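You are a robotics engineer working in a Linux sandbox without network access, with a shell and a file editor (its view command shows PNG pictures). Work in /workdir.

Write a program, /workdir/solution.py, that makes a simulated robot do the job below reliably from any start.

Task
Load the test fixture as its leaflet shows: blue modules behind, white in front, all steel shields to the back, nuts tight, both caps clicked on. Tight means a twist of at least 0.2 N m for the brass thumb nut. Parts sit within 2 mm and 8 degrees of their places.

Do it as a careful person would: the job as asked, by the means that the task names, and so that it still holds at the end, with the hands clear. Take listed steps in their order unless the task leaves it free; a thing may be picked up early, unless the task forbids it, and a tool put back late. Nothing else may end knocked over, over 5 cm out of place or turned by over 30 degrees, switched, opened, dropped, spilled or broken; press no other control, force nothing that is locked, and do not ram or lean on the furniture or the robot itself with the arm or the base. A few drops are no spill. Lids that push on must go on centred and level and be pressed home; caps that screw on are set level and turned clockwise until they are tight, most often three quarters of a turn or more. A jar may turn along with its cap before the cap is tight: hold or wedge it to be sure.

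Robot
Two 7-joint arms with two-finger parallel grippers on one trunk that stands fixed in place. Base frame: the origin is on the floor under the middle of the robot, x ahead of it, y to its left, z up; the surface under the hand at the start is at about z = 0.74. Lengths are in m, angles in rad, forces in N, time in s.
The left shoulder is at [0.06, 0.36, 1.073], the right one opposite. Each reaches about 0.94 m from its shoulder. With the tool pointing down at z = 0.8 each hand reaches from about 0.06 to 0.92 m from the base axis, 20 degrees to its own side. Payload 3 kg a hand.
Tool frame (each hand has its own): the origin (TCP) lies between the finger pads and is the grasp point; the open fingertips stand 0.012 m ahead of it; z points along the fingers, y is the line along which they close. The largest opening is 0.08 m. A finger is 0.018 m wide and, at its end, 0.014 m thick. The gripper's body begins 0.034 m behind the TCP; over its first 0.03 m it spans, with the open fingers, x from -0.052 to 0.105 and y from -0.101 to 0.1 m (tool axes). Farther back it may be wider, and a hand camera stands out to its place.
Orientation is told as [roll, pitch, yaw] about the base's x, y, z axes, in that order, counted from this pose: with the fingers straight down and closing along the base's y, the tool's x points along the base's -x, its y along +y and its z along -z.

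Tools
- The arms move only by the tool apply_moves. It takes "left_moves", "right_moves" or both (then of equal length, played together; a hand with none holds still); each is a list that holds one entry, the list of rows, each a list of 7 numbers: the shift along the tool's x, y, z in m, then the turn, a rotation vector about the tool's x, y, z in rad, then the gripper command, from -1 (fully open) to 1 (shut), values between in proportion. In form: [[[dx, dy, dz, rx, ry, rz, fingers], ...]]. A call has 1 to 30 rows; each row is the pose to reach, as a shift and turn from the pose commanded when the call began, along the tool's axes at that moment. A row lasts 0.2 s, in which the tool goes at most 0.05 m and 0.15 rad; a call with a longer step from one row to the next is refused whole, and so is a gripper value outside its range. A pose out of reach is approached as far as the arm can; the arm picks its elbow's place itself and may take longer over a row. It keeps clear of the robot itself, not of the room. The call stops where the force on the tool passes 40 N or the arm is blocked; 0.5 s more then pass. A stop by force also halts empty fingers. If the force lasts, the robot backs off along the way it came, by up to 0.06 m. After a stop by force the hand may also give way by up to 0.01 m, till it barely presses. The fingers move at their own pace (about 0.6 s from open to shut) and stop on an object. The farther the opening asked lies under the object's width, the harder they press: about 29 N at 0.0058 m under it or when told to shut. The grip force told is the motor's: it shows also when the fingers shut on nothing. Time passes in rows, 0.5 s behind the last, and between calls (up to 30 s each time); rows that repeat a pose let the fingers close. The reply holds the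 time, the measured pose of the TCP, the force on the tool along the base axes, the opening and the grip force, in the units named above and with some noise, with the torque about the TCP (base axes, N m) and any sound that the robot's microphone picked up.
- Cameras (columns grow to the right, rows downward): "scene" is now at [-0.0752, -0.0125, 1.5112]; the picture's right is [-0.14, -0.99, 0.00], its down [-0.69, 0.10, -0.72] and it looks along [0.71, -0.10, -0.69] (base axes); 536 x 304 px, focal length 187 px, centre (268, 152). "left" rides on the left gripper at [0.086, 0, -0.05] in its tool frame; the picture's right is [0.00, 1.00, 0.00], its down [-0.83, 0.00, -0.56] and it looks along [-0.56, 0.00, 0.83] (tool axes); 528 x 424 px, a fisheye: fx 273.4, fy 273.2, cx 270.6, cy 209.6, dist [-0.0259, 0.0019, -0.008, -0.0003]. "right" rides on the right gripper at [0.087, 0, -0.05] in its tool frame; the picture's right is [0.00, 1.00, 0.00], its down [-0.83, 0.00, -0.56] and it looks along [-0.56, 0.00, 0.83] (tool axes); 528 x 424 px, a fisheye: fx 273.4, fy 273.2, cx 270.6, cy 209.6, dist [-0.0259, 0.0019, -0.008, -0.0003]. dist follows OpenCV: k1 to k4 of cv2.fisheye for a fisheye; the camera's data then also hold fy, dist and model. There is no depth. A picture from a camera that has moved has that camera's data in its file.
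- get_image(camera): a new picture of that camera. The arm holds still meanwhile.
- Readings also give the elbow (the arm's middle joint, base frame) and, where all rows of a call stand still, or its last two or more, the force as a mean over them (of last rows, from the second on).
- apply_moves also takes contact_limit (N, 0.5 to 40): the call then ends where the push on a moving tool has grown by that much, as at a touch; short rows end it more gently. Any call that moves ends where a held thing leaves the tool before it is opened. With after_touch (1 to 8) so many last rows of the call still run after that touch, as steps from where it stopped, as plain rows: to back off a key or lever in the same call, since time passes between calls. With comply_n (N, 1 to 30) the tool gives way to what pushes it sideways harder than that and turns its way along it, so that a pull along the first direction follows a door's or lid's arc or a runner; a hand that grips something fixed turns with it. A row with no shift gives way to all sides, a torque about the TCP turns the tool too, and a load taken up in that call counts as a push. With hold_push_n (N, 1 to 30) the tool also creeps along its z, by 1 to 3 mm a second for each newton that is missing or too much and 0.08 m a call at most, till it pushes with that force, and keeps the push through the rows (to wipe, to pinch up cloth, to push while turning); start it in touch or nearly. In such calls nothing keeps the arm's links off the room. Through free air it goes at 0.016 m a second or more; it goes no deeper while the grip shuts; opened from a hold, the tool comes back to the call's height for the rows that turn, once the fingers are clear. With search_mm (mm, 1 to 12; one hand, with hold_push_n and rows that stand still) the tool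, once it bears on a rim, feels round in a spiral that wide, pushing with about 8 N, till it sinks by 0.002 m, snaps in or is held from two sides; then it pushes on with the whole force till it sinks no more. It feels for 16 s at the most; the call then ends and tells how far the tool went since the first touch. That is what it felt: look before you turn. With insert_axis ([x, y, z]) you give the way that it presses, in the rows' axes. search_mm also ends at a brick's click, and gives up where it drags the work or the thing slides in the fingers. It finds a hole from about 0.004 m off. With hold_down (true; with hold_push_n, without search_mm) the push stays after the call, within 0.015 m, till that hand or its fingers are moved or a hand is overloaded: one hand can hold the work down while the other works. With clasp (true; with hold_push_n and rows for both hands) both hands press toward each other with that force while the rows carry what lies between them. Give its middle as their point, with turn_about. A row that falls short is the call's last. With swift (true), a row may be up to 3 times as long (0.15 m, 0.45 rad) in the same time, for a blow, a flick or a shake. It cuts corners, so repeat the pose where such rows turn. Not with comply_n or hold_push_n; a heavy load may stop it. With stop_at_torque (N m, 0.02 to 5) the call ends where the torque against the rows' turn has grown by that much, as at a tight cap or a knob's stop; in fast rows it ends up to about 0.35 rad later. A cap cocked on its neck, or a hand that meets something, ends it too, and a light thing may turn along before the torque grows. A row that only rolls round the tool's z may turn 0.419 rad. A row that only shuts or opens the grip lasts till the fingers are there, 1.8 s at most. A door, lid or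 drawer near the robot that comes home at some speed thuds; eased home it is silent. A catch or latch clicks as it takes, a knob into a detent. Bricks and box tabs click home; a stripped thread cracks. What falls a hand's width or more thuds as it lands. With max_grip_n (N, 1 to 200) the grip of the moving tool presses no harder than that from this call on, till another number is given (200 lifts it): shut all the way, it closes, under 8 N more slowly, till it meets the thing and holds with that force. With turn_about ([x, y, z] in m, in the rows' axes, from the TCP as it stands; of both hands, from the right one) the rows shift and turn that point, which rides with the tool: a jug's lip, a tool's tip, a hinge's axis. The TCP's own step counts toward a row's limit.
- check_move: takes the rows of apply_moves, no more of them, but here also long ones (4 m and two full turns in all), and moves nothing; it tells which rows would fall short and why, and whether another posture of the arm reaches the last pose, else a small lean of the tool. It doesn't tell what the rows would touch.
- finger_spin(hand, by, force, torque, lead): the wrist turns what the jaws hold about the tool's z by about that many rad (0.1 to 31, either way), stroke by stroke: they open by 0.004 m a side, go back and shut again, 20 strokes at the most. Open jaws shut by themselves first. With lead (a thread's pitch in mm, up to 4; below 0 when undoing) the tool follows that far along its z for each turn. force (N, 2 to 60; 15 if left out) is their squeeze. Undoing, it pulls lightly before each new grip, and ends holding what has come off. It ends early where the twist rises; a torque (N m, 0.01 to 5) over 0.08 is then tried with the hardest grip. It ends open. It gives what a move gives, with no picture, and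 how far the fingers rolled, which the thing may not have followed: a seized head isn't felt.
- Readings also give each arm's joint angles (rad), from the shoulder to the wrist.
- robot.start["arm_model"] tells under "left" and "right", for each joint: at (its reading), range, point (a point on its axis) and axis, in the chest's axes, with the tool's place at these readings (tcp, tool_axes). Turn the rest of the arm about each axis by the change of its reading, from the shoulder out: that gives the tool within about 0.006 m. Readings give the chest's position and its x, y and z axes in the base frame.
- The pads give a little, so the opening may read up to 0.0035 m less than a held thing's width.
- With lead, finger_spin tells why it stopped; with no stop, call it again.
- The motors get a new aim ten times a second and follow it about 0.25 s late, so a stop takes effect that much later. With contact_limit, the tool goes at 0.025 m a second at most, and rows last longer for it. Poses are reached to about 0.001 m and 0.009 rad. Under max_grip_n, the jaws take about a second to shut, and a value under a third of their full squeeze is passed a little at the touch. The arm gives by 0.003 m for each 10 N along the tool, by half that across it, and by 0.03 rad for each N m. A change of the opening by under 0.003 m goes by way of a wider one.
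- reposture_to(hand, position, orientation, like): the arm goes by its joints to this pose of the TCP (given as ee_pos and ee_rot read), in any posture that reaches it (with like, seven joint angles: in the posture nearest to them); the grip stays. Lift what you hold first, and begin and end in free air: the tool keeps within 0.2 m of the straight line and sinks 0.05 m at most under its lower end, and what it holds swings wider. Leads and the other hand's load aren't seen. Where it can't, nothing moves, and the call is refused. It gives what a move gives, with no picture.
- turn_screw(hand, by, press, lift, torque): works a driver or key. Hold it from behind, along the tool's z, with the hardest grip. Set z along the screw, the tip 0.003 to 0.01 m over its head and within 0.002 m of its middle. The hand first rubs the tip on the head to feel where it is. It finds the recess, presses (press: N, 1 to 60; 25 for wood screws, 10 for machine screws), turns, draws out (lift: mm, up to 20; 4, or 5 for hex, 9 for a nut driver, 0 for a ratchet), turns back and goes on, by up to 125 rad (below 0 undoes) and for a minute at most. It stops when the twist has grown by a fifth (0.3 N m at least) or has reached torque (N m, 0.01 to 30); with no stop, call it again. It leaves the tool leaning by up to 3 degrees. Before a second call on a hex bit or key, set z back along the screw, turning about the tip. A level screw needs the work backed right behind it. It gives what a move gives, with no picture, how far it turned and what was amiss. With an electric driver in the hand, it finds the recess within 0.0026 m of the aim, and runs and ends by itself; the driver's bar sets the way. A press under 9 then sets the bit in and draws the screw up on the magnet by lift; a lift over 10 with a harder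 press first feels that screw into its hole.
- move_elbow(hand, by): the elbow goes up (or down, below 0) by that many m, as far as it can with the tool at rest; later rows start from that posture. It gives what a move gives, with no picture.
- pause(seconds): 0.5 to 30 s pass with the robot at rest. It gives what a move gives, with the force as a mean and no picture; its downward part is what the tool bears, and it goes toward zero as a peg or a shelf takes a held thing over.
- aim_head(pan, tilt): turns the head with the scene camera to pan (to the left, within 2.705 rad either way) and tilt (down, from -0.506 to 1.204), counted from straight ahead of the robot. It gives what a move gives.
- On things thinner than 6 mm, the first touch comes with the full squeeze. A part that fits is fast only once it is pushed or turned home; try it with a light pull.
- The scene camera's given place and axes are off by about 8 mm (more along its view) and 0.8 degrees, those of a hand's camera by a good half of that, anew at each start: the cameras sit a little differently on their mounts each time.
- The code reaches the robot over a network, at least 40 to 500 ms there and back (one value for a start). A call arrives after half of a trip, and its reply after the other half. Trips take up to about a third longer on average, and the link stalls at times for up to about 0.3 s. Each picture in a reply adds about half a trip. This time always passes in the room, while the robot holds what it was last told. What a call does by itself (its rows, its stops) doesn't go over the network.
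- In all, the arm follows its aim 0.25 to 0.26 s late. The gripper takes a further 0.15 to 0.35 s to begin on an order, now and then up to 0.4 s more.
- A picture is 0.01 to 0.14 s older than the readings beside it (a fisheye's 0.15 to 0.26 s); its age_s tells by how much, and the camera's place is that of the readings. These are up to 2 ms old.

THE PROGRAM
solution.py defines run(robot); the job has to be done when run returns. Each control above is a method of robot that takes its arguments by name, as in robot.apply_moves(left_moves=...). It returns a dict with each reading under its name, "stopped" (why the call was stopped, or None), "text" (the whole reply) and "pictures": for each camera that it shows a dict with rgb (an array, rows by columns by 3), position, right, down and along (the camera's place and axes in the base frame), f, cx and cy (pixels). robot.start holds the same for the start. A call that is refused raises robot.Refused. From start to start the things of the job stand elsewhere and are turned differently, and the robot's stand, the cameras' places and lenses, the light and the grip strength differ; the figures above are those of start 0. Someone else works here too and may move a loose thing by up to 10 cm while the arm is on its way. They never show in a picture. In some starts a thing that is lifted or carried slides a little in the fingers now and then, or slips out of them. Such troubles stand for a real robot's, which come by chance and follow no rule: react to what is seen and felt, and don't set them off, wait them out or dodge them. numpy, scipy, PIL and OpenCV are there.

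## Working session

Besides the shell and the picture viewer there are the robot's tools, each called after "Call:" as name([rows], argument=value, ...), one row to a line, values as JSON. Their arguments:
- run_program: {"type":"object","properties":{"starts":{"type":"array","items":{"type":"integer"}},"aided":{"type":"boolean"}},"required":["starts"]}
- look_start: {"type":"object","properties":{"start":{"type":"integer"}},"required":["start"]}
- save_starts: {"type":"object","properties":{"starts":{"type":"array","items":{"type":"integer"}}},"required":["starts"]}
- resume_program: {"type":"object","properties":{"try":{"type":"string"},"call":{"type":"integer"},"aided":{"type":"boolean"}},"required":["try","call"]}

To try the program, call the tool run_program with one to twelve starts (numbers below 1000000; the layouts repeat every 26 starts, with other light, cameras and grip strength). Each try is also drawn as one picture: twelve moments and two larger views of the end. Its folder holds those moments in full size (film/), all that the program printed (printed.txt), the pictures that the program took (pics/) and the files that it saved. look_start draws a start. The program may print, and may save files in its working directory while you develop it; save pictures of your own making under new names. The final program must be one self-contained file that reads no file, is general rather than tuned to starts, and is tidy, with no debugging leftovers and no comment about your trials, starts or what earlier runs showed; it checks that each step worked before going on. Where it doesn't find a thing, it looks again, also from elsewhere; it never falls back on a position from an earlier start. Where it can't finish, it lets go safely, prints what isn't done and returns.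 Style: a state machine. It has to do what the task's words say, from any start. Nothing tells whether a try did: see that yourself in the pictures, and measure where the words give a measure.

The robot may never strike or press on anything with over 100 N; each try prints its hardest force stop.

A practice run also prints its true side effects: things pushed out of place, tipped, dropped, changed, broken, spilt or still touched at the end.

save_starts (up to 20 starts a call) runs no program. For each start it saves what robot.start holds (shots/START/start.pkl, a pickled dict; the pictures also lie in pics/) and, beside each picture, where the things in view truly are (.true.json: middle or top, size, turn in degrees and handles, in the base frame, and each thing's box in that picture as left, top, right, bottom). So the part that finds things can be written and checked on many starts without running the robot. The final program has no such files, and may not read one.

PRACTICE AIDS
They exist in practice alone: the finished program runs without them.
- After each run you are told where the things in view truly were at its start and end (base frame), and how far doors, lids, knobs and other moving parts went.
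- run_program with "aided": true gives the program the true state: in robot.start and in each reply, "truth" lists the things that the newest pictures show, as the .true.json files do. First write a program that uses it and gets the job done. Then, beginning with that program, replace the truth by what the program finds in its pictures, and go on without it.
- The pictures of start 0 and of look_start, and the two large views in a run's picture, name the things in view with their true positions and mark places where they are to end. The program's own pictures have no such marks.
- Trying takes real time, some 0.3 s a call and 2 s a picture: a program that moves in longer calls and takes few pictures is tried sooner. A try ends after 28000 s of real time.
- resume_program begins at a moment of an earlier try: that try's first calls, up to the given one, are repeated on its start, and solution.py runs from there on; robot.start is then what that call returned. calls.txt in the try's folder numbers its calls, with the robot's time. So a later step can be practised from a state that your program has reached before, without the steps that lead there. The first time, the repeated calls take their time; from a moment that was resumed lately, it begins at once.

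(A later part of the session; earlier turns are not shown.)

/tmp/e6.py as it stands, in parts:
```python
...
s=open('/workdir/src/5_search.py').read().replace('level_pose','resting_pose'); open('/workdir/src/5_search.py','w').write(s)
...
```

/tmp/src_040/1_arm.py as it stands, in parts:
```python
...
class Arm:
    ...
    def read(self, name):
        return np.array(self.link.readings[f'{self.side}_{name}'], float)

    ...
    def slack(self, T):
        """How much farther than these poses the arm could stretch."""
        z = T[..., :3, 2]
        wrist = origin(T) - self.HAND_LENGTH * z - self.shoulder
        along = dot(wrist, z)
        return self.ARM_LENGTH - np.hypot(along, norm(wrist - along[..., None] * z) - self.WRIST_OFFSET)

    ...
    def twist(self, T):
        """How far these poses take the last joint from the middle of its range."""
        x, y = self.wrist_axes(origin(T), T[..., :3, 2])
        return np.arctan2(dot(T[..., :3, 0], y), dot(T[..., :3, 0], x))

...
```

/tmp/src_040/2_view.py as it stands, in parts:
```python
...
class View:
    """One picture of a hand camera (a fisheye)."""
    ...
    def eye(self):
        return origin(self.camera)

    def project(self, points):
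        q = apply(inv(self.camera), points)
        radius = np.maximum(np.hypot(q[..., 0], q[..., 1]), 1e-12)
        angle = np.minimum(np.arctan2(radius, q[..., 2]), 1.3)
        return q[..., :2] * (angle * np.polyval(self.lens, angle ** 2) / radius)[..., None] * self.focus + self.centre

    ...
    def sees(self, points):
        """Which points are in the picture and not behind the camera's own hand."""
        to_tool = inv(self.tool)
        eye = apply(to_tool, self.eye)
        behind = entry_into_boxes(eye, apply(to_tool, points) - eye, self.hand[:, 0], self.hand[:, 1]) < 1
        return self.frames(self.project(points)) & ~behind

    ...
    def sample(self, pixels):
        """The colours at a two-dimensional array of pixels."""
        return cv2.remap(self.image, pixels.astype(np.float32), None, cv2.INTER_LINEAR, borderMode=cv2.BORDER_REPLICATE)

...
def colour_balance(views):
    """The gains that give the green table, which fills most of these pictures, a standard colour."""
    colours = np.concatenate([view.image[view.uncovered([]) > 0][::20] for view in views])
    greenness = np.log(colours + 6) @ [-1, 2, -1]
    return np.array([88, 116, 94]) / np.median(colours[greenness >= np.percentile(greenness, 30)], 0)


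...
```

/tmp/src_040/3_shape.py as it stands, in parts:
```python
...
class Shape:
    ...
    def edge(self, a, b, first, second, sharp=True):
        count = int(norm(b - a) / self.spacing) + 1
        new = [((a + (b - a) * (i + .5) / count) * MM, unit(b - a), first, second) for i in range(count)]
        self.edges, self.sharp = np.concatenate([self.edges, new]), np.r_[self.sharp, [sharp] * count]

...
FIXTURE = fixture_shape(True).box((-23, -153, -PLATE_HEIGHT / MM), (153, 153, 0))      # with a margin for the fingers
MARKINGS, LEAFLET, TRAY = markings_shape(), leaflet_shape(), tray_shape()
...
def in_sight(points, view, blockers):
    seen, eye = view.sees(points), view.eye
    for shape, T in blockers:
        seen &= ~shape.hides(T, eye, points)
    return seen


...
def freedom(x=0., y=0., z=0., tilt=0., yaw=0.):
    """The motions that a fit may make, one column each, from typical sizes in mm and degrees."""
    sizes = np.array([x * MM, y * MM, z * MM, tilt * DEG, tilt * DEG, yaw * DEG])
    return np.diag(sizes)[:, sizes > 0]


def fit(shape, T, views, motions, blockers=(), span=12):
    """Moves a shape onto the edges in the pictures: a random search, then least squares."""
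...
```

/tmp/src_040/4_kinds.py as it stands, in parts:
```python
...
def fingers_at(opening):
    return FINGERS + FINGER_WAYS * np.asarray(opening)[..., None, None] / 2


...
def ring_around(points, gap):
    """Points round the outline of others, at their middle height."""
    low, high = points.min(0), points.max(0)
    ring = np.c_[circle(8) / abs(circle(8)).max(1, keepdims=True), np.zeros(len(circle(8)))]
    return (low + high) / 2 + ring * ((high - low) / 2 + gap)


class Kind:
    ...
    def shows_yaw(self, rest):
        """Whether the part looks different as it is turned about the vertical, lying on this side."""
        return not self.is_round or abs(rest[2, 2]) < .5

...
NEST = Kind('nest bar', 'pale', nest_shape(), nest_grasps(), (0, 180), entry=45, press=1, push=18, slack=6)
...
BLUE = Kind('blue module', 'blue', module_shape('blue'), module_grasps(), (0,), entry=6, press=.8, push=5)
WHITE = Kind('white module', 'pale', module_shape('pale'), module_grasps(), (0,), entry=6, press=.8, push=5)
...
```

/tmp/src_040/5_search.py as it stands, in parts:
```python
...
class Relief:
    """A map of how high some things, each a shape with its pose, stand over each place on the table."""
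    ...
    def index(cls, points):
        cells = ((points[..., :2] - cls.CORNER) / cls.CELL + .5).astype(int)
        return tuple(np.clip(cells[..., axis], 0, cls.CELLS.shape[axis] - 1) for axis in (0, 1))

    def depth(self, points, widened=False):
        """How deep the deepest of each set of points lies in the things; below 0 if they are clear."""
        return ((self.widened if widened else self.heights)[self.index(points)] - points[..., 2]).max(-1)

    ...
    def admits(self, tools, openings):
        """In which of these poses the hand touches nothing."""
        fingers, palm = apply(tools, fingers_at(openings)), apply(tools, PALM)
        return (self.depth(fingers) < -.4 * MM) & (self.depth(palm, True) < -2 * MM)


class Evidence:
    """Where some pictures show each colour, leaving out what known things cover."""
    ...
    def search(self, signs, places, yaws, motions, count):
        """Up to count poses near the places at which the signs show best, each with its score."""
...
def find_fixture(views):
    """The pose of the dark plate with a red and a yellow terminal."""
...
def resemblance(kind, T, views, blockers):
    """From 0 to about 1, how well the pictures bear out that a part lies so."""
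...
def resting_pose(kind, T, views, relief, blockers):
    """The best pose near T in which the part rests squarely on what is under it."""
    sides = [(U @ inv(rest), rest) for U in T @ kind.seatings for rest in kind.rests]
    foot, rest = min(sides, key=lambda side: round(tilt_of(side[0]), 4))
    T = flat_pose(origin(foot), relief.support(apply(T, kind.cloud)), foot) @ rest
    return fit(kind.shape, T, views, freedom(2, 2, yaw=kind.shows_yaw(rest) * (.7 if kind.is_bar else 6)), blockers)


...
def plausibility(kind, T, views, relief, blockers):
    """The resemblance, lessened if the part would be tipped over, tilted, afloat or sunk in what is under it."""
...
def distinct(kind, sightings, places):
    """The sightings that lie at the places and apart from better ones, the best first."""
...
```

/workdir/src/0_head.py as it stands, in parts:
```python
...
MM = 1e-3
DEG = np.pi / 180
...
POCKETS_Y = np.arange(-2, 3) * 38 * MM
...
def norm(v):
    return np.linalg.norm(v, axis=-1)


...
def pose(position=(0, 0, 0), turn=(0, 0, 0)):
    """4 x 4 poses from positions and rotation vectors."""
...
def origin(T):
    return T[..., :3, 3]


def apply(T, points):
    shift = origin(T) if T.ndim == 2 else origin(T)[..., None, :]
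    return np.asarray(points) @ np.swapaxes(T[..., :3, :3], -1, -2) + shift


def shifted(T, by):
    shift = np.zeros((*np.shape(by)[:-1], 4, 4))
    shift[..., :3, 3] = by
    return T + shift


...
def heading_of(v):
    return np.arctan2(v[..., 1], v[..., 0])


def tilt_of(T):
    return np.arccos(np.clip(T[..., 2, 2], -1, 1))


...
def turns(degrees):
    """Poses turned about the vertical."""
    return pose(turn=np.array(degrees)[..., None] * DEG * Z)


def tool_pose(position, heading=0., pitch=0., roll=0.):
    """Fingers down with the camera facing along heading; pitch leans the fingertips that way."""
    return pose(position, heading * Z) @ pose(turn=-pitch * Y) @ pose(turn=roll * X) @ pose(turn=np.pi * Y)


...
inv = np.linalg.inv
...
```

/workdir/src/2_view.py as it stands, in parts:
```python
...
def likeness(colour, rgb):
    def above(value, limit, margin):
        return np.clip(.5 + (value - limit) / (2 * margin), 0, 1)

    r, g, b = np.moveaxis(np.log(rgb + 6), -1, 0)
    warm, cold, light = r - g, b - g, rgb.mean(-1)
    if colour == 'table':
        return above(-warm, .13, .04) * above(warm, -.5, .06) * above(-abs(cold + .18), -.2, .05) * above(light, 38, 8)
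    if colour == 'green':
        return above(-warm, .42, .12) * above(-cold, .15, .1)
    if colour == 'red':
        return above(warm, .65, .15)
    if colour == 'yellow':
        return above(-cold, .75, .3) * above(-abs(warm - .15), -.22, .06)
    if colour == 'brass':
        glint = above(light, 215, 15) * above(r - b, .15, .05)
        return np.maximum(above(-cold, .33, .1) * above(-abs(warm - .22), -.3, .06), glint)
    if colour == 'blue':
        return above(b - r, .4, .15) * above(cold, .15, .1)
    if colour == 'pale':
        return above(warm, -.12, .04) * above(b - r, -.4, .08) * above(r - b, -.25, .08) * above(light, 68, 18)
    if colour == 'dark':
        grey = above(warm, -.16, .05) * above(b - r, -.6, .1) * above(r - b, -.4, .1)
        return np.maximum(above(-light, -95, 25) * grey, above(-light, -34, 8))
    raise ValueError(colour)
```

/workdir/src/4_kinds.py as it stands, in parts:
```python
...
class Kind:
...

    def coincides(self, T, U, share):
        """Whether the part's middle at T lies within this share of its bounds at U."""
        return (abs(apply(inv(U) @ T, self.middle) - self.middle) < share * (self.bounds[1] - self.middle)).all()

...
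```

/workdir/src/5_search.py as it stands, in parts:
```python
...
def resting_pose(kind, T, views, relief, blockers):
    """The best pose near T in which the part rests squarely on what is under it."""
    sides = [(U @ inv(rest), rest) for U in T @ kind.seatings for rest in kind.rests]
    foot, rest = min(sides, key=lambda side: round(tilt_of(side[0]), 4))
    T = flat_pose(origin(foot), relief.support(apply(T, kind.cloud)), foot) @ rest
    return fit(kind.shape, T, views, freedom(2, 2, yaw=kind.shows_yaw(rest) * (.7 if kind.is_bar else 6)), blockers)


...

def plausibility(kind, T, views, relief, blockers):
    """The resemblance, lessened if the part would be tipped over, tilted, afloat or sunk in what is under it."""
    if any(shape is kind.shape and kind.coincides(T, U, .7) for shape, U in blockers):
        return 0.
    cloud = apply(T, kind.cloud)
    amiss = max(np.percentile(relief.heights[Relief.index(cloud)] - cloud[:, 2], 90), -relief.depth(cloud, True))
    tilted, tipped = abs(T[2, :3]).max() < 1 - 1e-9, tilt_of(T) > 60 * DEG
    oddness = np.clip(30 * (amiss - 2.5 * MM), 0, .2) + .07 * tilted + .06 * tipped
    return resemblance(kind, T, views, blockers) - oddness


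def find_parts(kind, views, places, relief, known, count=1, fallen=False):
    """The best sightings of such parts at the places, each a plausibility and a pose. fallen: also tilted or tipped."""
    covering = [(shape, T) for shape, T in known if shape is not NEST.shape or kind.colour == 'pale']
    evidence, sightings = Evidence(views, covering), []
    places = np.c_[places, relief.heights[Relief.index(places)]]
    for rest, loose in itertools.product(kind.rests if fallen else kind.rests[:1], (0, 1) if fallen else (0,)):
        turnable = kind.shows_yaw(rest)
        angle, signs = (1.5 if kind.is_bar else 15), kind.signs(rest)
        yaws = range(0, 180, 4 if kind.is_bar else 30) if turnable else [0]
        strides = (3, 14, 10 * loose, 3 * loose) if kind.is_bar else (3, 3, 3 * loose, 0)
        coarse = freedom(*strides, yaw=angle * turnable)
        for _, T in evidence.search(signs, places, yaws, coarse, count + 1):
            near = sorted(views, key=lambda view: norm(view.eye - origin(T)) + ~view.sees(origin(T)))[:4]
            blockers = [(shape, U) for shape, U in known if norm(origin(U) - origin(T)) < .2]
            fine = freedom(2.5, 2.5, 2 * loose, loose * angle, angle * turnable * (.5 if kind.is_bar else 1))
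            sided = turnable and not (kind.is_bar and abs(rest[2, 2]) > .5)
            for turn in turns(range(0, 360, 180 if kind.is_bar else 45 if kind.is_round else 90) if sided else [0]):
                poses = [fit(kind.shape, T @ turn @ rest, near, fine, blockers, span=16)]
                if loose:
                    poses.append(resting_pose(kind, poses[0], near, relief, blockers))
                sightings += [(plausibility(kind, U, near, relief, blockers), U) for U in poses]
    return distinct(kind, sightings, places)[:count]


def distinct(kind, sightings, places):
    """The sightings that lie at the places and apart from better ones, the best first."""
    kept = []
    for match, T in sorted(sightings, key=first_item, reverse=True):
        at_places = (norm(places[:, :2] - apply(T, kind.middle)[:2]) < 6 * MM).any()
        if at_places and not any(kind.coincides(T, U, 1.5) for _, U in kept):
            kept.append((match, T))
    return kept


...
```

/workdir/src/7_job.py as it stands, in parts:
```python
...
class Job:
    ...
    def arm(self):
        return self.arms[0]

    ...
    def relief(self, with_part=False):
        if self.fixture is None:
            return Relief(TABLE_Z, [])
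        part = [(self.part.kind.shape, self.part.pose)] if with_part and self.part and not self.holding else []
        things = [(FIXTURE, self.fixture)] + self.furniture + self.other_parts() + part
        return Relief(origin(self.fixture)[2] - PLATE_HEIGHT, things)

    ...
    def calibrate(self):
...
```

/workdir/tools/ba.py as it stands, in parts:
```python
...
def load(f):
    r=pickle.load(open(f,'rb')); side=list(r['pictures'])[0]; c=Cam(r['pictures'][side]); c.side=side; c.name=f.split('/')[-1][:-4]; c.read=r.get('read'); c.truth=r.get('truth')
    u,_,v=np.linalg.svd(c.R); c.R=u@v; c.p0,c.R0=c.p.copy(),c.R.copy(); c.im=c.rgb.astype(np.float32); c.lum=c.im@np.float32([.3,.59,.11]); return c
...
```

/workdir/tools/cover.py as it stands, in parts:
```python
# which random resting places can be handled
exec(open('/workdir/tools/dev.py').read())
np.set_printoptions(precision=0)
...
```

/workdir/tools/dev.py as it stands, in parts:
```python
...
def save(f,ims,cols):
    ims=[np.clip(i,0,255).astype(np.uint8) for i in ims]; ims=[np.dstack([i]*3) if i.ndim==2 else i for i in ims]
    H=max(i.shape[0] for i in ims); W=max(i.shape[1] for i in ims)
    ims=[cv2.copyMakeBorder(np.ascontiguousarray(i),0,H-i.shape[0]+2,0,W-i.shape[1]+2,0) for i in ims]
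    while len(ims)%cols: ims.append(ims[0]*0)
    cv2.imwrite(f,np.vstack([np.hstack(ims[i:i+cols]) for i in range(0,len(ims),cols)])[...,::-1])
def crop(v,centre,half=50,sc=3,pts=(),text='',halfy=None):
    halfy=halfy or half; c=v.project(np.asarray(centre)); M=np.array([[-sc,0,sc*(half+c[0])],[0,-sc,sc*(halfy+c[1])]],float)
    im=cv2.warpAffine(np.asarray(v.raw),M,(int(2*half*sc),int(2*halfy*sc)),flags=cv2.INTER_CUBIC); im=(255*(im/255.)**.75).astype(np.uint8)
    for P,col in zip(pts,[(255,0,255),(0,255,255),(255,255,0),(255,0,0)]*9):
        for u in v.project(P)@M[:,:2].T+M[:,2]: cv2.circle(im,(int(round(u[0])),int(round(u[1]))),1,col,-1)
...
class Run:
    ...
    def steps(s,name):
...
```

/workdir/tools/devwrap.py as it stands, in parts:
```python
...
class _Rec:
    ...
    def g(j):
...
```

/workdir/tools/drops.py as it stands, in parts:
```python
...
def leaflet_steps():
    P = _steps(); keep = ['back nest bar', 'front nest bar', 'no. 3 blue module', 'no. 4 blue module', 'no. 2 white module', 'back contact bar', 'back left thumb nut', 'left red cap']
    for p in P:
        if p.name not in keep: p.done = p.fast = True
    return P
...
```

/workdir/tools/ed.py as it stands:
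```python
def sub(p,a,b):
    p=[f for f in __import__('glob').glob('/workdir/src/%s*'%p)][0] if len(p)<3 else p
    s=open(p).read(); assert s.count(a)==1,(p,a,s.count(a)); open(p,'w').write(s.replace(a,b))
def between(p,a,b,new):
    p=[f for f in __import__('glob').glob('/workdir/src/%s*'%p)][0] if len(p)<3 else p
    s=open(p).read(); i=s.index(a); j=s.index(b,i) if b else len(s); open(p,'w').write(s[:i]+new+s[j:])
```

```bash
cd /workdir; cat > /tmp/t.py <<'EOF'
exec(open('/workdir/tools/dev.py').read())
np.set_printoptions(precision=3)
R=Run('036_start120'); st=[(n,j) for n,j,V in R.steps('plan') if j.place.name=='front nest bar']; n,j=st[0]
print([(s is LEAFLET,origin(T),heading_of(T[:3,0])/DEG) for s,T in j.furniture])
j.part.pose=pose([.983,-.431,.7396],7*DEG*Z); rel=j.relief(); g=NEST.grasps; tools=j.part.pose@g['tool']; a=R.A['right']
print('inset',j.inset[Relief.index(apply(j.part.pose,NEST.corners))])
ok=rel.admits(tools,g['opening']); sl=a.slack(tools); tw=a.twist(tools)/DEG
for i in np.argsort(-sl)[:60]:
    if i%3==0 or (ok[i] and abs(tw[i])<165): print(origin(g['tool'][i])*1e3,tools[i,:3,2],'sl %.0f tw %.0f'%(sl[i]*1e3,tw[i]),ok[i],'fing %.1f palm %.1f'%(1e3*rel.depth(apply(tools[i],fingers_at(g['opening'][i]))),1e3*rel.depth(apply(tools[i],PALM),True)))
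EOF
python3 /tmp/t.py | head -30
```

```text
[(True, array([0.954, 0.037, 0.739]), np.float64(-5.1852442933972345)), (False, array([0.823, 0.25 , 0.739]), np.float64(17.85597880464341))]
inset [0.078 0.078 0.238 0.238 0.057 0.057 0.218 0.218]
[-10.    122.     24.108] [ 0.76   0.093 -0.643] sl -7 tw -146 True fing -9.6 palm -31.4
[-10.    122.     24.349] [ 0.702  0.086 -0.707] sl -7 tw -144 True fing -9.6 palm -35.1
[-10.    122.     23.755] [ 0.813  0.1   -0.574] sl -9 tw -149 True fing -9.6 palm -27.6
[-10.    122.     24.478] [ 0.638  0.078 -0.766] sl -10 tw -143 True fing -9.6 palm -38.5
[-10.    122.     23.294] [ 0.86   0.106 -0.5  ] sl -13 tw -155 True fing -9.6 palm -23.6
[-10.    122.     24.492] [ 0.569  0.07  -0.819] sl -14 tw -142 True fing -9.6 palm -41.8
[  0.    122.     24.108] [ 0.76   0.093 -0.643] sl -16 tw -146 True fing -9.6 palm -31.4
[  0.    122.     24.349] [ 0.702  0.086 -0.707] sl -17 tw -144 True fing -9.6 palm -35.1
[  0.    122.     23.755] [ 0.813  0.1   -0.574] sl -18 tw -149 True fing -9.6 palm -27.6
[  0.    122.     24.478] [ 0.638  0.078 -0.766] sl -19 tw -143 True fing -9.6 palm -38.5
[-10.    122.     24.392] [ 0.496  0.061 -0.866] sl -21 tw 39 True fing -9.6 palm -11.8
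[-10.    122.     24.392] [ 0.496  0.061 -0.866] sl -21 tw -141 True fing -9.6 palm -44.8
[  0.    122.     23.294] [ 0.86   0.106 -0.5  ] sl -22 tw -154 True fing -9.6 palm -23.6
[  0.    122.     24.492] [ 0.569  0.07  -0.819] sl -24 tw -142 True fing -9.6 palm -41.8
[ 10.    122.     24.108] [ 0.76   0.093 -0.643] sl -26 tw -146 True fing -9.6 palm -31.4
[ 10.    122.     24.349] [ 0.702  0.086 -0.707] sl -26 tw -144 True fing -9.6 palm -35.1
[ 10.    122.     23.755] [ 0.813  0.1   -0.574] sl -28 tw -149 True fing -9.6 palm -27.6
[ 10.    122.     24.478] [ 0.638  0.078 -0.766] sl -29 tw -143 True fing -9.6 palm -38.5
[-10.    122.     24.179] [ 0.419  0.052 -0.906] sl -30 tw 39 True fing -9.6 palm -22.3
[-10.    122.     24.179] [ 0.419  0.052 -0.906] sl -30 tw -141 True fing -9.6 palm -47.6
[  0.    122.     24.392] [ 0.496  0.061 -0.866] sl -31 tw 39 True fing -9.6 palm -11.8
[  0.    122.     24.392] [ 0.496  0.061 -0.866] sl -31 tw -141 True fing -9.6 palm -44.8
[ 10.    122.     23.294] [ 0.86   0.106 -0.5  ] sl -32 tw -154 True fing -9.6 palm -23.6
[ 10.    122.     24.492] [ 0.569  0.07  -0.819] sl -34 tw -142 True fing -9.6 palm -41.8
[  0.    122.     24.179] [ 0.419  0.052 -0.906] sl -40 tw 40 True fing -9.6 palm -22.3
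[  0.    122.     24.179] [ 0.419  0.052 -0.906] sl -40 tw -140 True fing -9.6 palm -47.6
[ 10.    122.     24.392] [ 0.496  0.061 -0.866] sl -41 tw 39 True fing -9.6 palm -11.8
[ 10.    122.     24.392] [ 0.496  0.061 -0.866] sl -41 tw -141 True fing -9.6 palm -44.8
```

```bash
cd /workdir; cat > tools/pics.py <<'EOF'
exec(open('/workdir/tools/dev.py').read())
import json
class FakeArm(Arm):
    pose=None; width=.03
    def __init__(s,side):
        s.side=side; s.sign=1 if side=='left' else -1; s.shoulder=np.array([.06,.36*s.sign,1.073]); s.mount=np.eye(4); s.balance=np.ones(3); s.aim=s.home=tool_pose([.7,.6*s.sign,.98]); s.opening=.08
def load_pics(d):
    d='/workdir/runs/'+d; A={s:FakeArm(s) for s in('left','right')}; V=[]
    ns=[int(l.split()[0]) for l in open(d+'/calls.txt') if 'get_image' in l]
    for n,f in zip(ns,[f for f in sorted(glob.glob(d+'/pics/*.json')) if '/000_' not in f and 'true' not in f]):
        p=json.load(open(f)); p['rgb']=cv2.imread(f[:-4]+'png')[...,::-1].copy(); a=A['left' if 'left' in f[-12:] else 'right']
        C=np.stack([p['right'],p['down'],p['along']],1); M=np.array([[0,1,0],[-.826,0,-.563],[-.563,0,.826]]).T
        T=pose(turn=Rotation.from_matrix(C@M.T).as_rotvec()); a.pose=shifted(T,np.array(p['position'])-T[:3,:3]@Arm.CAMERA); a.width=.08 if n<66 or a.pose[2,3]>.93 else .025
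        v=View(p,a); v.n=n; v.raw=p['rgb']; v.truth=None; V.append(v)
    for a in A.values(): a.balance=colour_balance([v for v in V[:8] if v.arm is a])
    c=d+'/cal.pkl'
    if not os.path.exists(c):
        F=find_fixture(V[:8]); F,q=calibrate(F,[v for v in V if v.n<=49 and v.sees(origin(F))],list(A.values())); pickle.dump((F,[a.mount for a in A.values()]),open(c,'wb'))
    F,ms=pickle.load(open(c,'rb'))
    for a,m in zip(A.values(),ms): a.mount=m
    return V,A,F
EOF
cat > /tmp/t.py <<'EOF'
exec(open('/workdir/tools/pics.py').read())
V,A,F=load_pics('040_start143'); print(origin(F))
T=pose([.779,-.027,.762],-85*DEG*Z); print([(v.n,round(resemblance(WHITE,fit(WHITE.shape,T,[v],freedom(1,1,1,0,3)),[v],()),2).item()) for v in V if 330<v.n<470 and v.sees(origin(T))])
EOF
python3 /tmp/t.py
```

```text
[ 0.73 -0.05  0.75]
[(332, 0.22), (334, 0.19), (339, 0.31), (353, 0.13), (355, 0.06), (370, 0.29), (372, 0.25), (375, 0.22), (377, 0.35), (379, 0.53), (381, 0.59), (383, 0.3), (385, 0.4), (388, 0.55), (390, 0.45), (392, 0.33), (394, 0.43), (399, 0.38), (405, 0.54), (407, 0.61), (409, 0.33), (411, 0.44), (414, 0.53), (416, 0.53), (418, 0.32), (420, 0.47), (425, 0.34), (433, 0.16), (463, 0.19)]
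```

```bash
cd /workdir; cat > /tmp/t.py <<'EOF'
exec(open('/workdir/tools/pics.py').read())
V,A,F=load_pics('040_start143'); c=np.array([.779,-.027,.766])
save('/workdir/view/a.png',[crop(v,c,75,1.7,text=str(v.n),halfy=60) for v in V if v.n in (379,381,383,385,388,390,405,409)],4)
EOF
python3 /tmp/t.py
```

```text
(no output)
```

View /workdir/view/a.png

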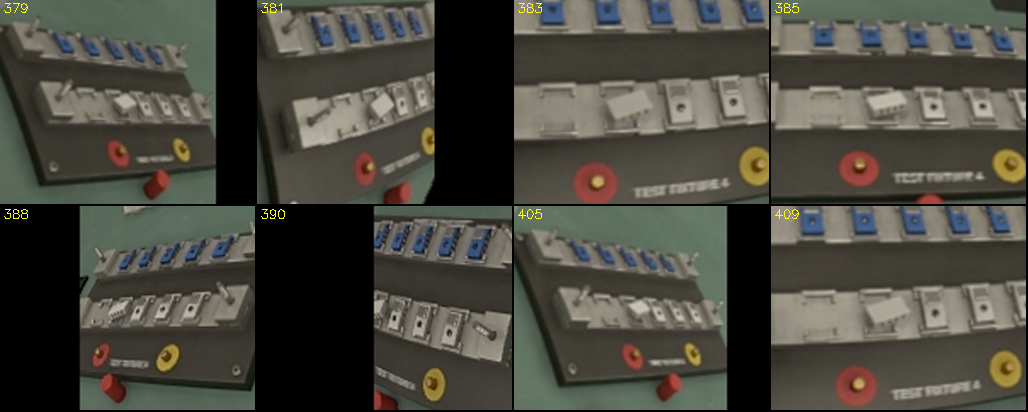

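```bash
cd /workdir; cat > /tmp/e.py <<'EOF'
exec(open('/workdir/tools/ed.py').read())
sub('2',"""    raise ValueError(colour)""","""    if colour == 'edge':      # needs a whole picture
        slope = ndimage.maximum_filter(ndimage.gaussian_gradient_magnitude(np.log(light + 20), .8), 3)
        return slope ** 2 / (slope ** 2 + .03 ** 2)
    raise ValueError(colour)""")
sub('4',"""    def coincides(self""",'''    def outline_signs(self, rest):
        """The signs of the part's upper face, for where it lies on something of its own colour."""
        body = apply(rest, self.shape.boxes[0])
        face = np.c_[body[:, :2], np.full(2, body[:, 2].max())]
        inside = ring_around(face, -2.5 * MM)
        return [(self.colour, inside, .3), ('edge', ring_around(face, 0), 1.), ('edge', inside, -.7)]

    def coincides(self''')
between('5',"def find_parts(","def distinct(",'''def candidates(kind, views, places, known, count, fallen):
    """Where such parts may lie: each a rough pose, the side that is down and whether it may be tilted."""
    nests = [T for shape, T in known if shape is NEST.shape]
    evidence = Evidence(views, [(shape, T) for shape, T in known if shape is not NEST.shape])
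    searches = [(Evidence(views, known) if kind.colour == 'pale' else evidence, kind.signs, places, count + 1)]
    if kind is WHITE and fallen:
        for T in nests:
            on_nest = (abs(apply(inv(T), places))[:, :2] < NEST.bounds[1, :2]).all(1)
            searches += [(evidence, kind.outline_signs, places[on_nest], count + 2)] * int(on_nest.sum() > 9)
    for rest, loose in itertools.product(kind.rests if fallen else kind.rests[:1], (0, 1) if fallen else (0,)):
        turnable = kind.shows_yaw(rest)
        yaws = range(0, 180, 4 if kind.is_bar else 30) if turnable else [0]
        strides = (3, 14, 10 * loose, 3 * loose, 1.5) if kind.is_bar else (3, 3, 3 * loose, 0, 15 * turnable)
        for evidence, signs, area, most in searches:
            yield from ((T, rest, loose) for _, T in evidence.search(signs(rest), area, yaws, freedom(*strides), most))


def find_parts(kind, views, places, relief, known, count=1, fallen=False):
    """The best sightings of such parts at the places, each a plausibility and a pose. fallen: also tilted or tipped."""
    places, sightings = np.c_[places, relief.heights[Relief.index(places)]], []
    for T, rest, loose in candidates(kind, views, places, known, count, fallen):
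        near = sorted(views, key=lambda view: norm(view.eye - origin(T)) + ~view.sees(origin(T)))[:4]
        blockers = [(shape, U) for shape, U in known if norm(origin(U) - origin(T)) < .2]
        tilt, yaw = (1.5, .75) if kind.is_bar else (15, 15 * kind.shows_yaw(rest))
        motions = freedom(2.5, 2.5, 2 * loose, tilt * loose, yaw)
        sided = yaw and not (kind.is_bar and abs(rest[2, 2]) > .5)
        for turn in turns(range(0, 360, 180 if kind.is_bar else 45 if kind.is_round else 90) if sided else [0]):
            poses = [fit(kind.shape, T @ turn @ rest, near, motions, blockers, span=16)]
            if loose:
                poses.append(resting_pose(kind, poses[0], near, relief, blockers))
            sightings += [(plausibility(kind, U, near, relief, blockers), U) for U in poses]
    return distinct(kind, sightings, places)[:count]


''')
EOF
python3 /tmp/e.py; cat > /tmp/t.py <<'EOF'
exec(open('/workdir/tools/pics.py').read())
np.set_printoptions(precision=0)
V,A,F=load_pics('040_start143')
parts=[(NEST.shape,pose([.849,-.05,F[2,3]])),(NEST.shape,pose([.778,-.051,F[2,3]]))]+[(BLUE.shape,pose([.849,-.05+y,F[2,3]+.008])) for y in POCKETS_Y]+[(WHITE.shape,pose([.7775,-.0505+y,F[2,3]+.008])) for y in POCKETS_Y[:3]]
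known=[(MARKINGS,F)]+parts; rel=Relief(F[2,3]-.014,[(FIXTURE,F)]+parts); P=Relief.CELLS[::2,::2].reshape(-1,2); P=P[norm(P-[.77,0])<.11]
def d(T): return '%s y%.0f t%.0f'%(apply(T,WHITE.middle)*1e3,heading_of(T[:3,0])/DEG,tilt_of(T)/DEG)
print([(v.n,int(1e3*norm(v.eye-[.779,-.015,.77]))) for v in V if 350<v.n<440 and v.sees(np.array([.779,-.015,.77]))])
for ns in ((370,372),(370,372,375,377),range(379,395),range(405,421)):
    W=[v for v in V if v.n in ns]; t=time.time()
    print(list(ns)[:4],*['%.2f %s |'%(m,d(T)) for m,T in find_parts(WHITE,W,P,rel,known,3,True)],'%.0fs'%(time.time()-t),flush=True)
EOF
python3 /tmp/t.py
```

```text
[(353, 126), (355, 149), (370, 125), (372, 126), (375, 128), (377, 131), (379, 461), (381, 405), (383, 280), (385, 325), (388, 505), (392, 300), (394, 341), (399, 292), (405, 483), (407, 426), (409, 296), (411, 341), (414, 499), (416, 441), (418, 303), (420, 348), (425, 371), (433, 110)]
[370, 372] 0.72 [775. -18. 768.] y106 t160 | 0.56 [792. -92. 768.] y-90 t90 | 0.55 [845. -65. 764.] y-1 t180 | 25s
[370, 372, 375, 377] 0.70 [775. -17. 768.] y-75 t167 | 0.51 [845. -70. 764.] y-0 t180 | 0.45 [839.  45. 764.] y90 t180 | 45s
[379, 380, 381, 382] 0.68 [778. -15. 764.] y-75 t180 | 0.64 [778. -17. 770.] y106 t166 | 0.62 [838.  46. 764.] y89 t180 | 47s
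[405, 406, 407, 408] 0.69 [778. -15. 764.] y106 t180 | 0.69 [778. -16. 770.] y107 t169 | 0.57 [838. -85. 764.] y-86 t0 | 56s
```

```bash
cd /workdir; cat > /tmp/t.py <<'EOF'
exec(open('/workdir/tools/pics.py').read())
out=[]; part=int(sys.argv[1])
def add(tag,W,known,rel,P,true):
    for m,T in find_parts(WHITE,W,P,rel,known,4,True):
        c=apply(T,WHITE.middle); near=sorted(W,key=lambda v:norm(v.eye-c)+~v.sees(c))[:4]
        out.append((tag,true is not None and norm((c-true)[:2])<.005,m,T,near,known))
P0=Relief.CELLS[::2,::2].reshape(-1,2)
if part==0:
    V,A,F=load_pics('040_start143')
    parts=[(NEST.shape,pose([.849,-.05,F[2,3]])),(NEST.shape,pose([.778,-.051,F[2,3]]))]+[(BLUE.shape,pose([.849,-.05+y,F[2,3]+.008])) for y in POCKETS_Y]+[(WHITE.shape,pose([.7775,-.0505+y,F[2,3]+.008])) for y in POCKETS_Y[:3]]
    for ns in ((370,372),(375,377),(370,372,375,377),range(379,395)):
        add('143',[v for v in V if v.n in ns],[(MARKINGS,F)]+parts,Relief(F[2,3]-.014,[(FIXTURE,F)]+parts),P0[norm(P0-[.77,0])<.11],np.array([.776,-.017,.768]))
for k,d in enumerate((['038_start130'],['038_start131','038_start133','038_start136','038_start139','038_start140'])[part]):
    R=Run(d); n,j,W=[x for x in R.steps('check') if x[1].part.kind is WHITE][k%4]; T=j.part.pose
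    add(d[-3:],W,j.known(),j.relief(),P0[norm(P0-T[:2,3])<.11],apply(T,WHITE.middle))
def light(v,P): return np.log(v.sample(v.project(P)[None])[0].mean(-1)+20)
for tag,true,m,T,W,known in out:
    rest=min(WHITE.rests,key=lambda r:tilt_of(T@inv(r))); foot=T@inv(rest); body=apply(rest,WHITE.shape.boxes[0]); face=np.c_[body[:,:2],np.full(2,body[:,2].max())]
    a=np.array([[light(v,apply(foot,ring_around(face,g*MM))) for g in (-2,-1,0,1,2,3)] for v in W])
    c=np.minimum(np.ptp(a[:,:5],axis=1),.15).mean(0); lit=np.median(a[:,0],1)-np.percentile(a[:,5],75,axis=1)
    print(tag,'TRUE ' if true else 'false','%.2f'%m,'t%.0f'%(tilt_of(T)/DEG),(apply(T,WHITE.middle)*1e3).round(),'p10 %.3f'%np.percentile(c,10),'lit',lit)
EOF
(python3 /tmp/t.py 0 > /tmp/o0 2>&1 &  python3 /tmp/t.py 1 > /tmp/o1 2>&1; wait); cat /tmp/o0 /tmp/o1
```

```text
143 TRUE  0.72 t160 [775. -18. 768.] p10 0.139 lit [0.13 0.22]
143 false 0.68 t75 [843.  58. 788.] p10 0.062 lit [ 0.2  -0.01]
143 false 0.64 t180 [839.  45. 764.] p10 0.068 lit [-0.1   0.21]
143 false 0.58 t180 [788. -72. 764.] p10 0.084 lit [ 0.07 -0.02]
143 TRUE  0.68 t167 [775. -17. 768.] p10 0.150 lit [0.32 0.5 ]
143 false 0.53 t180 [772. -66. 764.] p10 0.092 lit [-0.07 -0.13]
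143 false 0.43 t180 [837.   5. 764.] p10 0.024 lit [ 0.08 -0.09]
143 false 0.43 t90 [762. -91. 772.] p10 0.082 lit [-0.59 -0.22]
143 TRUE  0.71 t167 [775. -17. 768.] p10 0.145 lit [0.32 0.15 0.22 0.5 ]
143 false 0.53 t180 [845. -65. 764.] p10 0.059 lit [ 0.06  0.23 -0.05 -0.01]
143 false 0.48 t90 [834. -32. 768.] p10 0.112 lit [ 0.16  0.4  -0.32 -0.06]
143 false 0.45 t180 [839.  45. 764.] p10 0.054 lit [-0.11 -0.08  0.16 -0.06]
143 TRUE  0.76 t169 [775. -17. 768.] p10 0.150 lit [0.23 0.21 0.41 0.35]
143 false 0.62 t180 [838.  46. 764.] p10 0.029 lit [-0.05 -0.   -0.11 -0.08]
143 false 0.59 t180 [766. -31. 764.] p10 0.079 lit [-0.34 -0.2  -0.35 -0.29]
143 false 0.56 t0 [838.  21. 764.] p10 0.037 lit [-0.08 -0.28 -0.17 -0.27]
130 TRUE  0.75 t5 [ 778. -126.  766.] p10 0.150 lit [0.37 0.35]
130 false 0.60 t63 [757. -30. 774.] p10 0.101 lit [-0.01 -0.16]
130 false 0.48 t180 [772. -16. 765.] p10 0.021 lit [ 0.06 -0.03]
130 false 0.48 t155 [ 759. -156.  781.] p10 0.074 lit [0.12 0.13]
131 TRUE  0.75 t4 [ 778. -127.  766.] p10 0.150 lit [0.32 0.47]
131 false 0.53 t117 [ 757. -128.  774.] p10 0.105 lit [-0.13 -0.28]
131 false 0.44 t161 [767. -72. 775.] p10 0.040 lit [ 0.07 -0.03]
131 false 0.42 t180 [835. -73. 764.] p10 0.057 lit [0.08 0.08]
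133 TRUE  0.81 t3 [778. -88. 765.] p10 0.143 lit [-0.18  0.12]
133 false 0.47 t180 [782.   4. 764.] p10 0.016 lit [0.01 0.  ]
133 false 0.45 t0 [847.   1. 771.] p10 0.079 lit [ 0.19 -0.22]
133 false 0.44 t90 [ 792. -126.  768.] p10 0.076 lit [-0.41  0.03]
136 TRUE  0.86 t3 [777. -52. 766.] p10 0.129 lit [-0.26  0.1 ]
136 false 0.57 t90 [ 791. -144.  768.] p10 0.069 lit [-0.25 -0.59]
136 false 0.55 t90 [ 779. -124.  776.] p10 0.080 lit [-0.23 -0.13]
136 false 0.54 t180 [ 844. -107.  764.] p10 0.072 lit [0.08 0.28]
139 TRUE  0.76 t0 [776. -13. 764.] p10 0.111 lit [ 0.   -0.14]
139 false 0.59 t180 [838.  46. 764.] p10 0.074 lit [-0.07  0.14]
139 false 0.57 t180 [ 843. -103.  764.] p10 0.056 lit [0.28 0.18]
139 false 0.56 t180 [843. -64. 764.] p10 0.073 lit [0.03 0.27]
140 TRUE  0.67 t0 [ 777. -126.  765.] p10 0.150 lit [0.38 0.33]
140 false 0.51 t180 [771. -17. 765.] p10 0.020 lit [ 0.08 -0.04]
140 false 0.50 t116 [ 757. -126.  775.] p10 0.101 lit [-0.42 -0.32]
140 false 0.50 t90 [ 834. -149.  769.] p10 0.021 lit [-0.05 -0.15]
```

```bash
cd /workdir; cat > /tmp/e.py <<'EOF'
exec(open('/workdir/tools/ed.py').read())
between('4',"    def outline_signs(","    def coincides(",'''    def upper_rim(self, rest, gap):
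        """Points round a module's upper face as it lies on this side, so many mm out from its edge."""
        body = apply(rest, self.shape.boxes[0])
        return ring_around(np.c_[body[:, :2], np.full(2, body[:, 2].max())], gap * MM)

    def outline_signs(self, rest):
        """The signs of a module that lies on something of its own colour."""
        inside = self.upper_rim(rest, -2.5)
        return [(self.colour, inside, .3), ('edge', self.upper_rim(rest, 0), 1.), ('edge', inside, -.7)]

    def nearest_rest(self, T):
        """The side on which the part most nearly lies at T, and the pose of the ground that it would then lie on."""
        sides = [(rest, U @ inv(rest)) for U in T @ self.seatings for rest in self.rests]
        return min(sides, key=lambda side: round(tilt_of(side[1]), 4))

''')
sub('5',"""    sides = [(U @ inv(rest), rest) for U in T @ kind.seatings for rest in kind.rests]
    foot, rest = min(sides, key=lambda side: round(tilt_of(side[0]), 4))
""","""    rest, foot = kind.nearest_rest(T)
""")
sub('5',"def plausibility(",'''def over_nests(points, things, margin=0.):
    """Which points lie over one of the nest bars among the things."""
    return np.any([(abs(apply(inv(T), points))[..., :2] < NEST.bounds[1, :2] + margin).all(-1) & (shape is NEST.shape)
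                   for shape, T in things], 0)


def outline_contrast(kind, T, views, blockers):
    """From 0 to 1, how well the faintest stretch of the edge round a module's upper face shows."""
    rest, foot = kind.nearest_rest(T)
    rings = apply(foot, [kind.upper_rim(rest, gap) for gap in range(-2, 3)])
    steps = [np.ptp(np.log(view.sample(view.project(rings)).mean(-1) + 20), axis=0) / .15 for view in views]
    seen = np.array([in_sight(rings[2], view, blockers) for view in views])
    return np.percentile(((np.minimum(steps, 1) * seen).sum(0) + .008) / (seen.sum(0) + .01), 10)


def plausibility(''')
sub('5',"""+ .07 * tilted + .06 * tipped
""","""+ .07 * tilted + .06 * tipped
    if kind is WHITE and over_nests(origin(T), blockers, 8 * MM):      # a nest's own edges look much like a module's
        oddness += .75 * max(0, .87 - outline_contrast(kind, T, views, blockers))
""")
sub('5',"""    nests = [T for shape, T in known if shape is NEST.shape]
""","")
between('5',"    if kind is WHITE and fallen:","    for rest, loose in","""    if kind is WHITE and fallen and over_nests(places, known).sum() > 9:
        searches.append((evidence, kind.outline_signs, places[over_nests(places, known)], count + 4))
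""")
EOF
python3 /tmp/e.py; sed -i 's/find_parts(WHITE,W,P,rel,known,4,True)/find_parts(WHITE,W,P,rel,known,2,True)/; s/,.lit.,lit)/)/' /tmp/t.py; time (python3 /tmp/t.py 0 > /tmp/o0 2>&1 &  python3 /tmp/t.py 1 > /tmp/o1 2>&1; wait); cat /tmp/o0 /tmp/o1
```

```text
143 TRUE  0.72 t160 [775. -18. 768.] p10 0.139
143 false 0.55 t176 [839.  69. 769.] p10 0.150
143 TRUE  0.67 t167 [775. -17. 768.] p10 0.150
143 false 0.30 t90 [768.  79. 778.] p10 0.067
143 TRUE  0.71 t166 [775. -17. 768.] p10 0.145
143 false 0.21 t165 [845. -32. 761.] p10 0.109
143 TRUE  0.76 t169 [775. -17. 768.] p10 0.150
143 false 0.50 t0 [766. -16. 764.] p10 0.100
130 TRUE  0.74 t6 [ 778. -127.  766.] p10 0.150
130 false 0.43 t180 [719. -38. 757.] p10 0.010
131 TRUE  0.76 t4 [ 778. -127.  766.] p10 0.150
131 false 0.30 t90 [ 754. -157.  778.] p10 0.068
133 TRUE  0.81 t3 [778. -88. 765.] p10 0.142
133 false 0.39 t180 [ 840. -147.  764.] p10 0.079
136 TRUE  0.87 t3 [777. -52. 766.] p10 0.136
136 false 0.30 t90 [ 791. -130.  768.] p10 0.076
139 TRUE  0.66 t0 [776. -13. 764.] p10 0.111
139 false 0.46 t158 [838.  70. 777.] p10 0.081
140 TRUE  0.76 t5 [ 777. -127.  767.] p10 0.150
140 false 0.42 t154 [ 766. -148.  766.] p10 0.116
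real	2m30.122s
user	4m36.727s
sys	0m5.276s
```

```bash
cd /workdir; cat > /tmp/t2.py <<'EOF'
exec(open('/workdir/tools/pics.py').read())
V,A,F=load_pics('040_start147'); np.set_printoptions(precision=2)
C={int(l.split()[0]):float(l.split()[1]) for l in open('/workdir/runs/040_start147/calls.txt')}
W=[v for v in V if v.n>200 and norm(origin(v.tool)-[.8,.136,.781])<.02]; print([v.n for v in W]); a=W[0].n
for v in V:
    if a-5<=v.n<=W[-1].n+8: print(v.n,C[v.n],v.arm.side[0],(origin(v.tool)*1e3).round(),'z',v.tool[:3,2],'head %.0f'%(heading_of(v.tool[:3,1])/DEG-90))
print([(n,round(C[n]-C[n-1],1)) for n in range(a-1,a+12)])
EOF
python3 /tmp/t2.py; grep -A6 'no. 5 blue module done' runs/036_start121/log.txt | head -8 | cut -c1-150
```

```text
[]
no. 5 blue module done
  #276-280 t630 c1 inspect match=0.66 at [800.1 136.3 747.3] yaw -172.3 tilt 0.0
  #280-280 t630 c0 plan left via head 8 z [-0.  0.] at [ 0.   0.  13.8] -> [644. -12.] 90
  #280-284 t638 c0 pick pixels_off=1.35 w 14.0 g 32
  #288-292 t656 c1 inspect match=0.79 at [643.9 -10.6 743.3] yaw 90.2 tilt 0.0
  #292-292 t656 c0 plan right final head -270 z [20.  0.] at [ 0.   0.  16.2] -> [ 777.8 -125.7] 0
  #292-298 t671 c0 pick pixels_off=0.46 w 14.2 g 32
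--Traceback (most recent call last):
  File "/tmp/t2.py", line 4, in <module>
    W=[v for v in V if v.n>200 and norm(origin(v.tool)-[.8,.136,.781])<.02]; print([v.n for v in W]); a=W[0].n
                                                                                                        ~^^^
IndexError: list index out of range
```

```bash
cd /workdir; cat > /tmp/t2.py <<'EOF'
exec(open('/workdir/tools/pics.py').read())
V,A,F=load_pics('040_start147'); np.set_printoptions(precision=2)
C={int(l.split()[0]):float(l.split()[1]) for l in open('/workdir/runs/040_start147/calls.txt')}
for v in V:
    if 265<=v.n<=325: print(v.n,C[v.n],v.arm.side[0],(origin(v.tool)*1e3).round(),'z',v.tool[:3,2],'head %.0f'%(heading_of(v.tool[:3,1])/DEG-90),[round(C[n]-C[n-1],1) for n in range(v.n+1,min([w.n for w in V if w.n>v.n]))])
EOF
python3 /tmp/t2.py
```

```text
267 594.1 r [ 867. -131.  821.] z [ 0.35  0.2  -0.91] head 30 [2.7]
269 596.9 r [823. -53. 820.] z [ 0.35  0.2  -0.91] head 30 [2.6, 2.7]
272 602.3 l [869. 261. 803.] z [ 0.18 -0.1  -0.98] head -30 [3.0]
274 605.4 l [825. 182. 803.] z [ 0.18 -0.1  -0.98] head -30 [25.7]
276 631.2 l [843. 224. 783.] z [ 0.17  0.03 -0.98] head 8 [2.1, 2.8]
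279 636.2 l [730. 203. 796.] z [-0.  0. -1.] head -0 [2.9]
281 639.3 l [731. 114. 796.] z [-0.  0. -1.] head -0 [6.4]
283 645.8 r [713. 157. 781.] z [ 0.42  0.   -0.91] head -0 [2.7]
285 648.6 r [713. 158. 756.] z [ 0.42  0.   -0.91] head -0 [4.6]
287 653.3 r [850. -52. 789.] z [ 0.42  0.   -0.91] head 0 [3.0]
289 656.3 r [867. -94. 821.] z [ 0.35  0.21 -0.91] head 30 [3.6]
291 660.0 r [823. -16. 820.] z [ 0.35  0.21 -0.91] head 30 [2.7]
293 662.8 l [865. 301. 803.] z [ 0.18 -0.11 -0.98] head -30 [4.9, 4.1]
296 671.9 l [820. 223. 802.] z [ 0.18 -0.11 -0.98] head -30 [2.9]
298 674.9 l [838. 265. 782.] z [ 0.08  0.01 -1.  ] head 7 [3.5]
300 678.5 l [729. 203. 796.] z [ 0. -0. -1.] head -0 [2.8]
302 681.3 l [730. 113. 796.] z [ 0. -0. -1.] head 0 [17.9, 4.6]
305 703.9 r [711. 158. 780.] z [ 0.5  -0.   -0.87] head -181 [2.7]
307 706.7 r [711. 158. 756.] z [ 0.5  -0.   -0.87] head -181 [3.6]
309 710.3 r [849. -13. 789.] z [ 0.5   0.   -0.87] head -180 [2.5, 1.2, 5.3, 2.4, 1.4, 1.4, 3.2]
317 727.7 r [849. -66. 834.] z [ 0.35  0.2  -0.91] head 30 [2.8]
319 730.6 r [803.  12. 834.] z [ 0.35  0.2  -0.91] head 30 [5.4, 6.2]
322 742.2 l [859. 341. 802.] z [ 0.18 -0.11 -0.98] head -30 [2.5, 1.4]
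325 746.2 l [814. 264. 802.] z [ 0.18 -0.11 -0.98] head -30 [5.7]
```

```bash
cd /workdir; ls runs/040_start147/pics | grep json | sed -n '4,9p;100,104p;$p' | tr '\n' ' '; ls runs/040_start147/pics | grep -c json; grep -c get_image runs/040_start147/calls.txt; sed -i "s|for n,f in zip(ns,\[f for f in sorted(glob.glob(d+'/pics/\*.json')) if '/000_' not in f and 'true' not in f\]):|for n,f in sorted((int(os.path.basename(f).split('_')[0]),f) for f in glob.glob(d+'/pics/*.json') if '/000_' not in f and 'true' not in f):|" tools/pics.py; sed -i 's/265<=v.n<=325/318<=v.n<=372/' /tmp/t2.py; python3 /tmp/t2.py
```

```text
005_left.json 008_left.json 010_left.json 013_left.json 017_right.json 019_right.json 232_left.json 234_left.json 237_right.json 240_right.json 243_right.json 981_right.json 246
243
318 730.5 l [784. 181. 799.] z [-0.  0. -1.] head -180 [0.1, 5.4]
321 742.2 l [784.  91. 807.] z [ 0.   -0.01 -1.  ] head -180 [0.0]
323 744.7 l [784. 181. 797.] z [ 0.  0. -1.] head -180 [1.4]
325 746.2 l [787. 132. 801.] z [ 0.21 -0.35 -0.92] head -60 [5.7]
327 752.0 l [865. 177. 800.] z [ 0.2  -0.35 -0.92] head -60 [1.8]
329 755.6 l [653. 320. 975.] z [-0.    0.01 -1.  ] head 0 [1.4]
331 758.4 l [792. 300. 975.] z [-0.    0.01 -1.  ] head 0 [3.2]
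333 761.8 l [752.  61. 974.] z [-0.    0.01 -1.  ] head 0 [2.7]
335 764.6 l [652.  41. 975.] z [-0.    0.01 -1.  ] head 0 [4.8, 4.6, 0.1]
339 776.9 r [ 651. -400.  977.] z [ 0.  0. -1.] head -0 [0.0]
341 781.2 r [ 793. -379.  976.] z [ 0. -0. -1.] head -0 [0.0]
343 783.7 r [ 751. -140.  975.] z [ 0. -0. -1.] head -0 [1.4]
345 790.9 r [ 651. -121.  977.] z [-0.  0. -1.] head -0 [2.2, 1.3, 1.4]
349 798.6 l [836. 193. 802.] z [ 0.2   0.   -0.98] head 0 [0.0]
351 801.4 l [835. 104. 802.] z [ 0.2   0.   -0.98] head 0 [0.1]
353 807.1 l [830. 149. 783.] z [ 0.26  0.03 -0.97] head 8 [5.9, 0.1, 2.5, 1.4, 0.0, 6.0, 0.1]
361 824.9 l [689. -29. 796.] z [-0. -0. -1.] head -90 [1.8]
363 828.1 l [600. -30. 795.] z [-0. -0. -1.] head -90 [1.5, 3.4, 0.1]
367 835.9 r [644. -10. 781.] z [ 0.    0.34 -0.94] head -270 [0.1, 5.1]
370 845.5 r [645. -10. 756.] z [ 0.    0.34 -0.94] head -270 [0.0]
372 848.3 r [ 778. -126.  789.] z [ 0.34  0.   -0.94] head 0 [0.1, 4.6, 0.1, 2.4, 1.4]
```

```bash
cd /workdir; python3 - <<'EOF'
import glob,re,numpy as np
seen=set(); N=set()
for f in sorted(glob.glob('runs/0[23]*/log.txt')):
    L=open(f).read().split('\n'); s=f.split('start')[1].split('/')[0]; N.add(s)
    at=lambda l: np.array(re.search(r' at \[([^\]]*)\]',l).group(1).split(),float)
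    for i,l in enumerate(L):
        if 'been moved' in l:
            try: a=at([x for x in L[:i] if ' inspect ' in x][-1]); b=at([x for x in L[i:] if ' inspect ' in x][0])
            except Exception: continue
            if np.linalg.norm(a-b)>12 and s not in seen: seen.add(s); print(s,l.split(':')[0],a[:2].round(),(b-a)[:2].round())
print(len(N))
import json
xs=[]
for f in glob.glob('shots/*/pics/*scene.true.json'):
    d=json.load(open(f)); d=d if isinstance(d,list) else d.get('things',d)
    try: xs.append(max(t['centre'][0] for t in d if 'nest' in t['name']))
    except Exception as e: pass
print(sorted(set(xs)))
EOF
```

```text
0 front nest bar [ 810. -394.] [  3. -60.]
2 no. 4 blue module [678. 158.] [19. 60.]
3 no. 2 blue module [644.  56.] [44. 58.]
8 front nest bar [ 817. -370.] [ 35. -83.]
59 back nest bar [ 787. -360.] [ 33. -81.]
112 back contact bar [ 755. -341.] [ 52. -70.]
117 no. 1 white module [775. 177.] [56. 33.]
120 back nest bar [ 844. -373.] [-10. -52.]
124 front nest bar [781. -44.] [ -1. -13.]
67 no. 4 blue module [678. 122.] [-53.  20.]
68 back nest bar [ 843. -373.] [ 19. -73.]
130 no. 3 blue module [712. 159.] [-36.  46.]
154 no. 2 white module [678. 126.] [53. 80.]
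79
[0.876, 0.881, 0.882, 0.883, 0.885, 0.889, 0.891, 0.893, 0.895, 0.897, 0.898, 0.901, 0.906, 0.909, 0.91, 0.913, 0.917, 0.924, 0.927, 0.93, 0.934, 0.936, 0.944]
```

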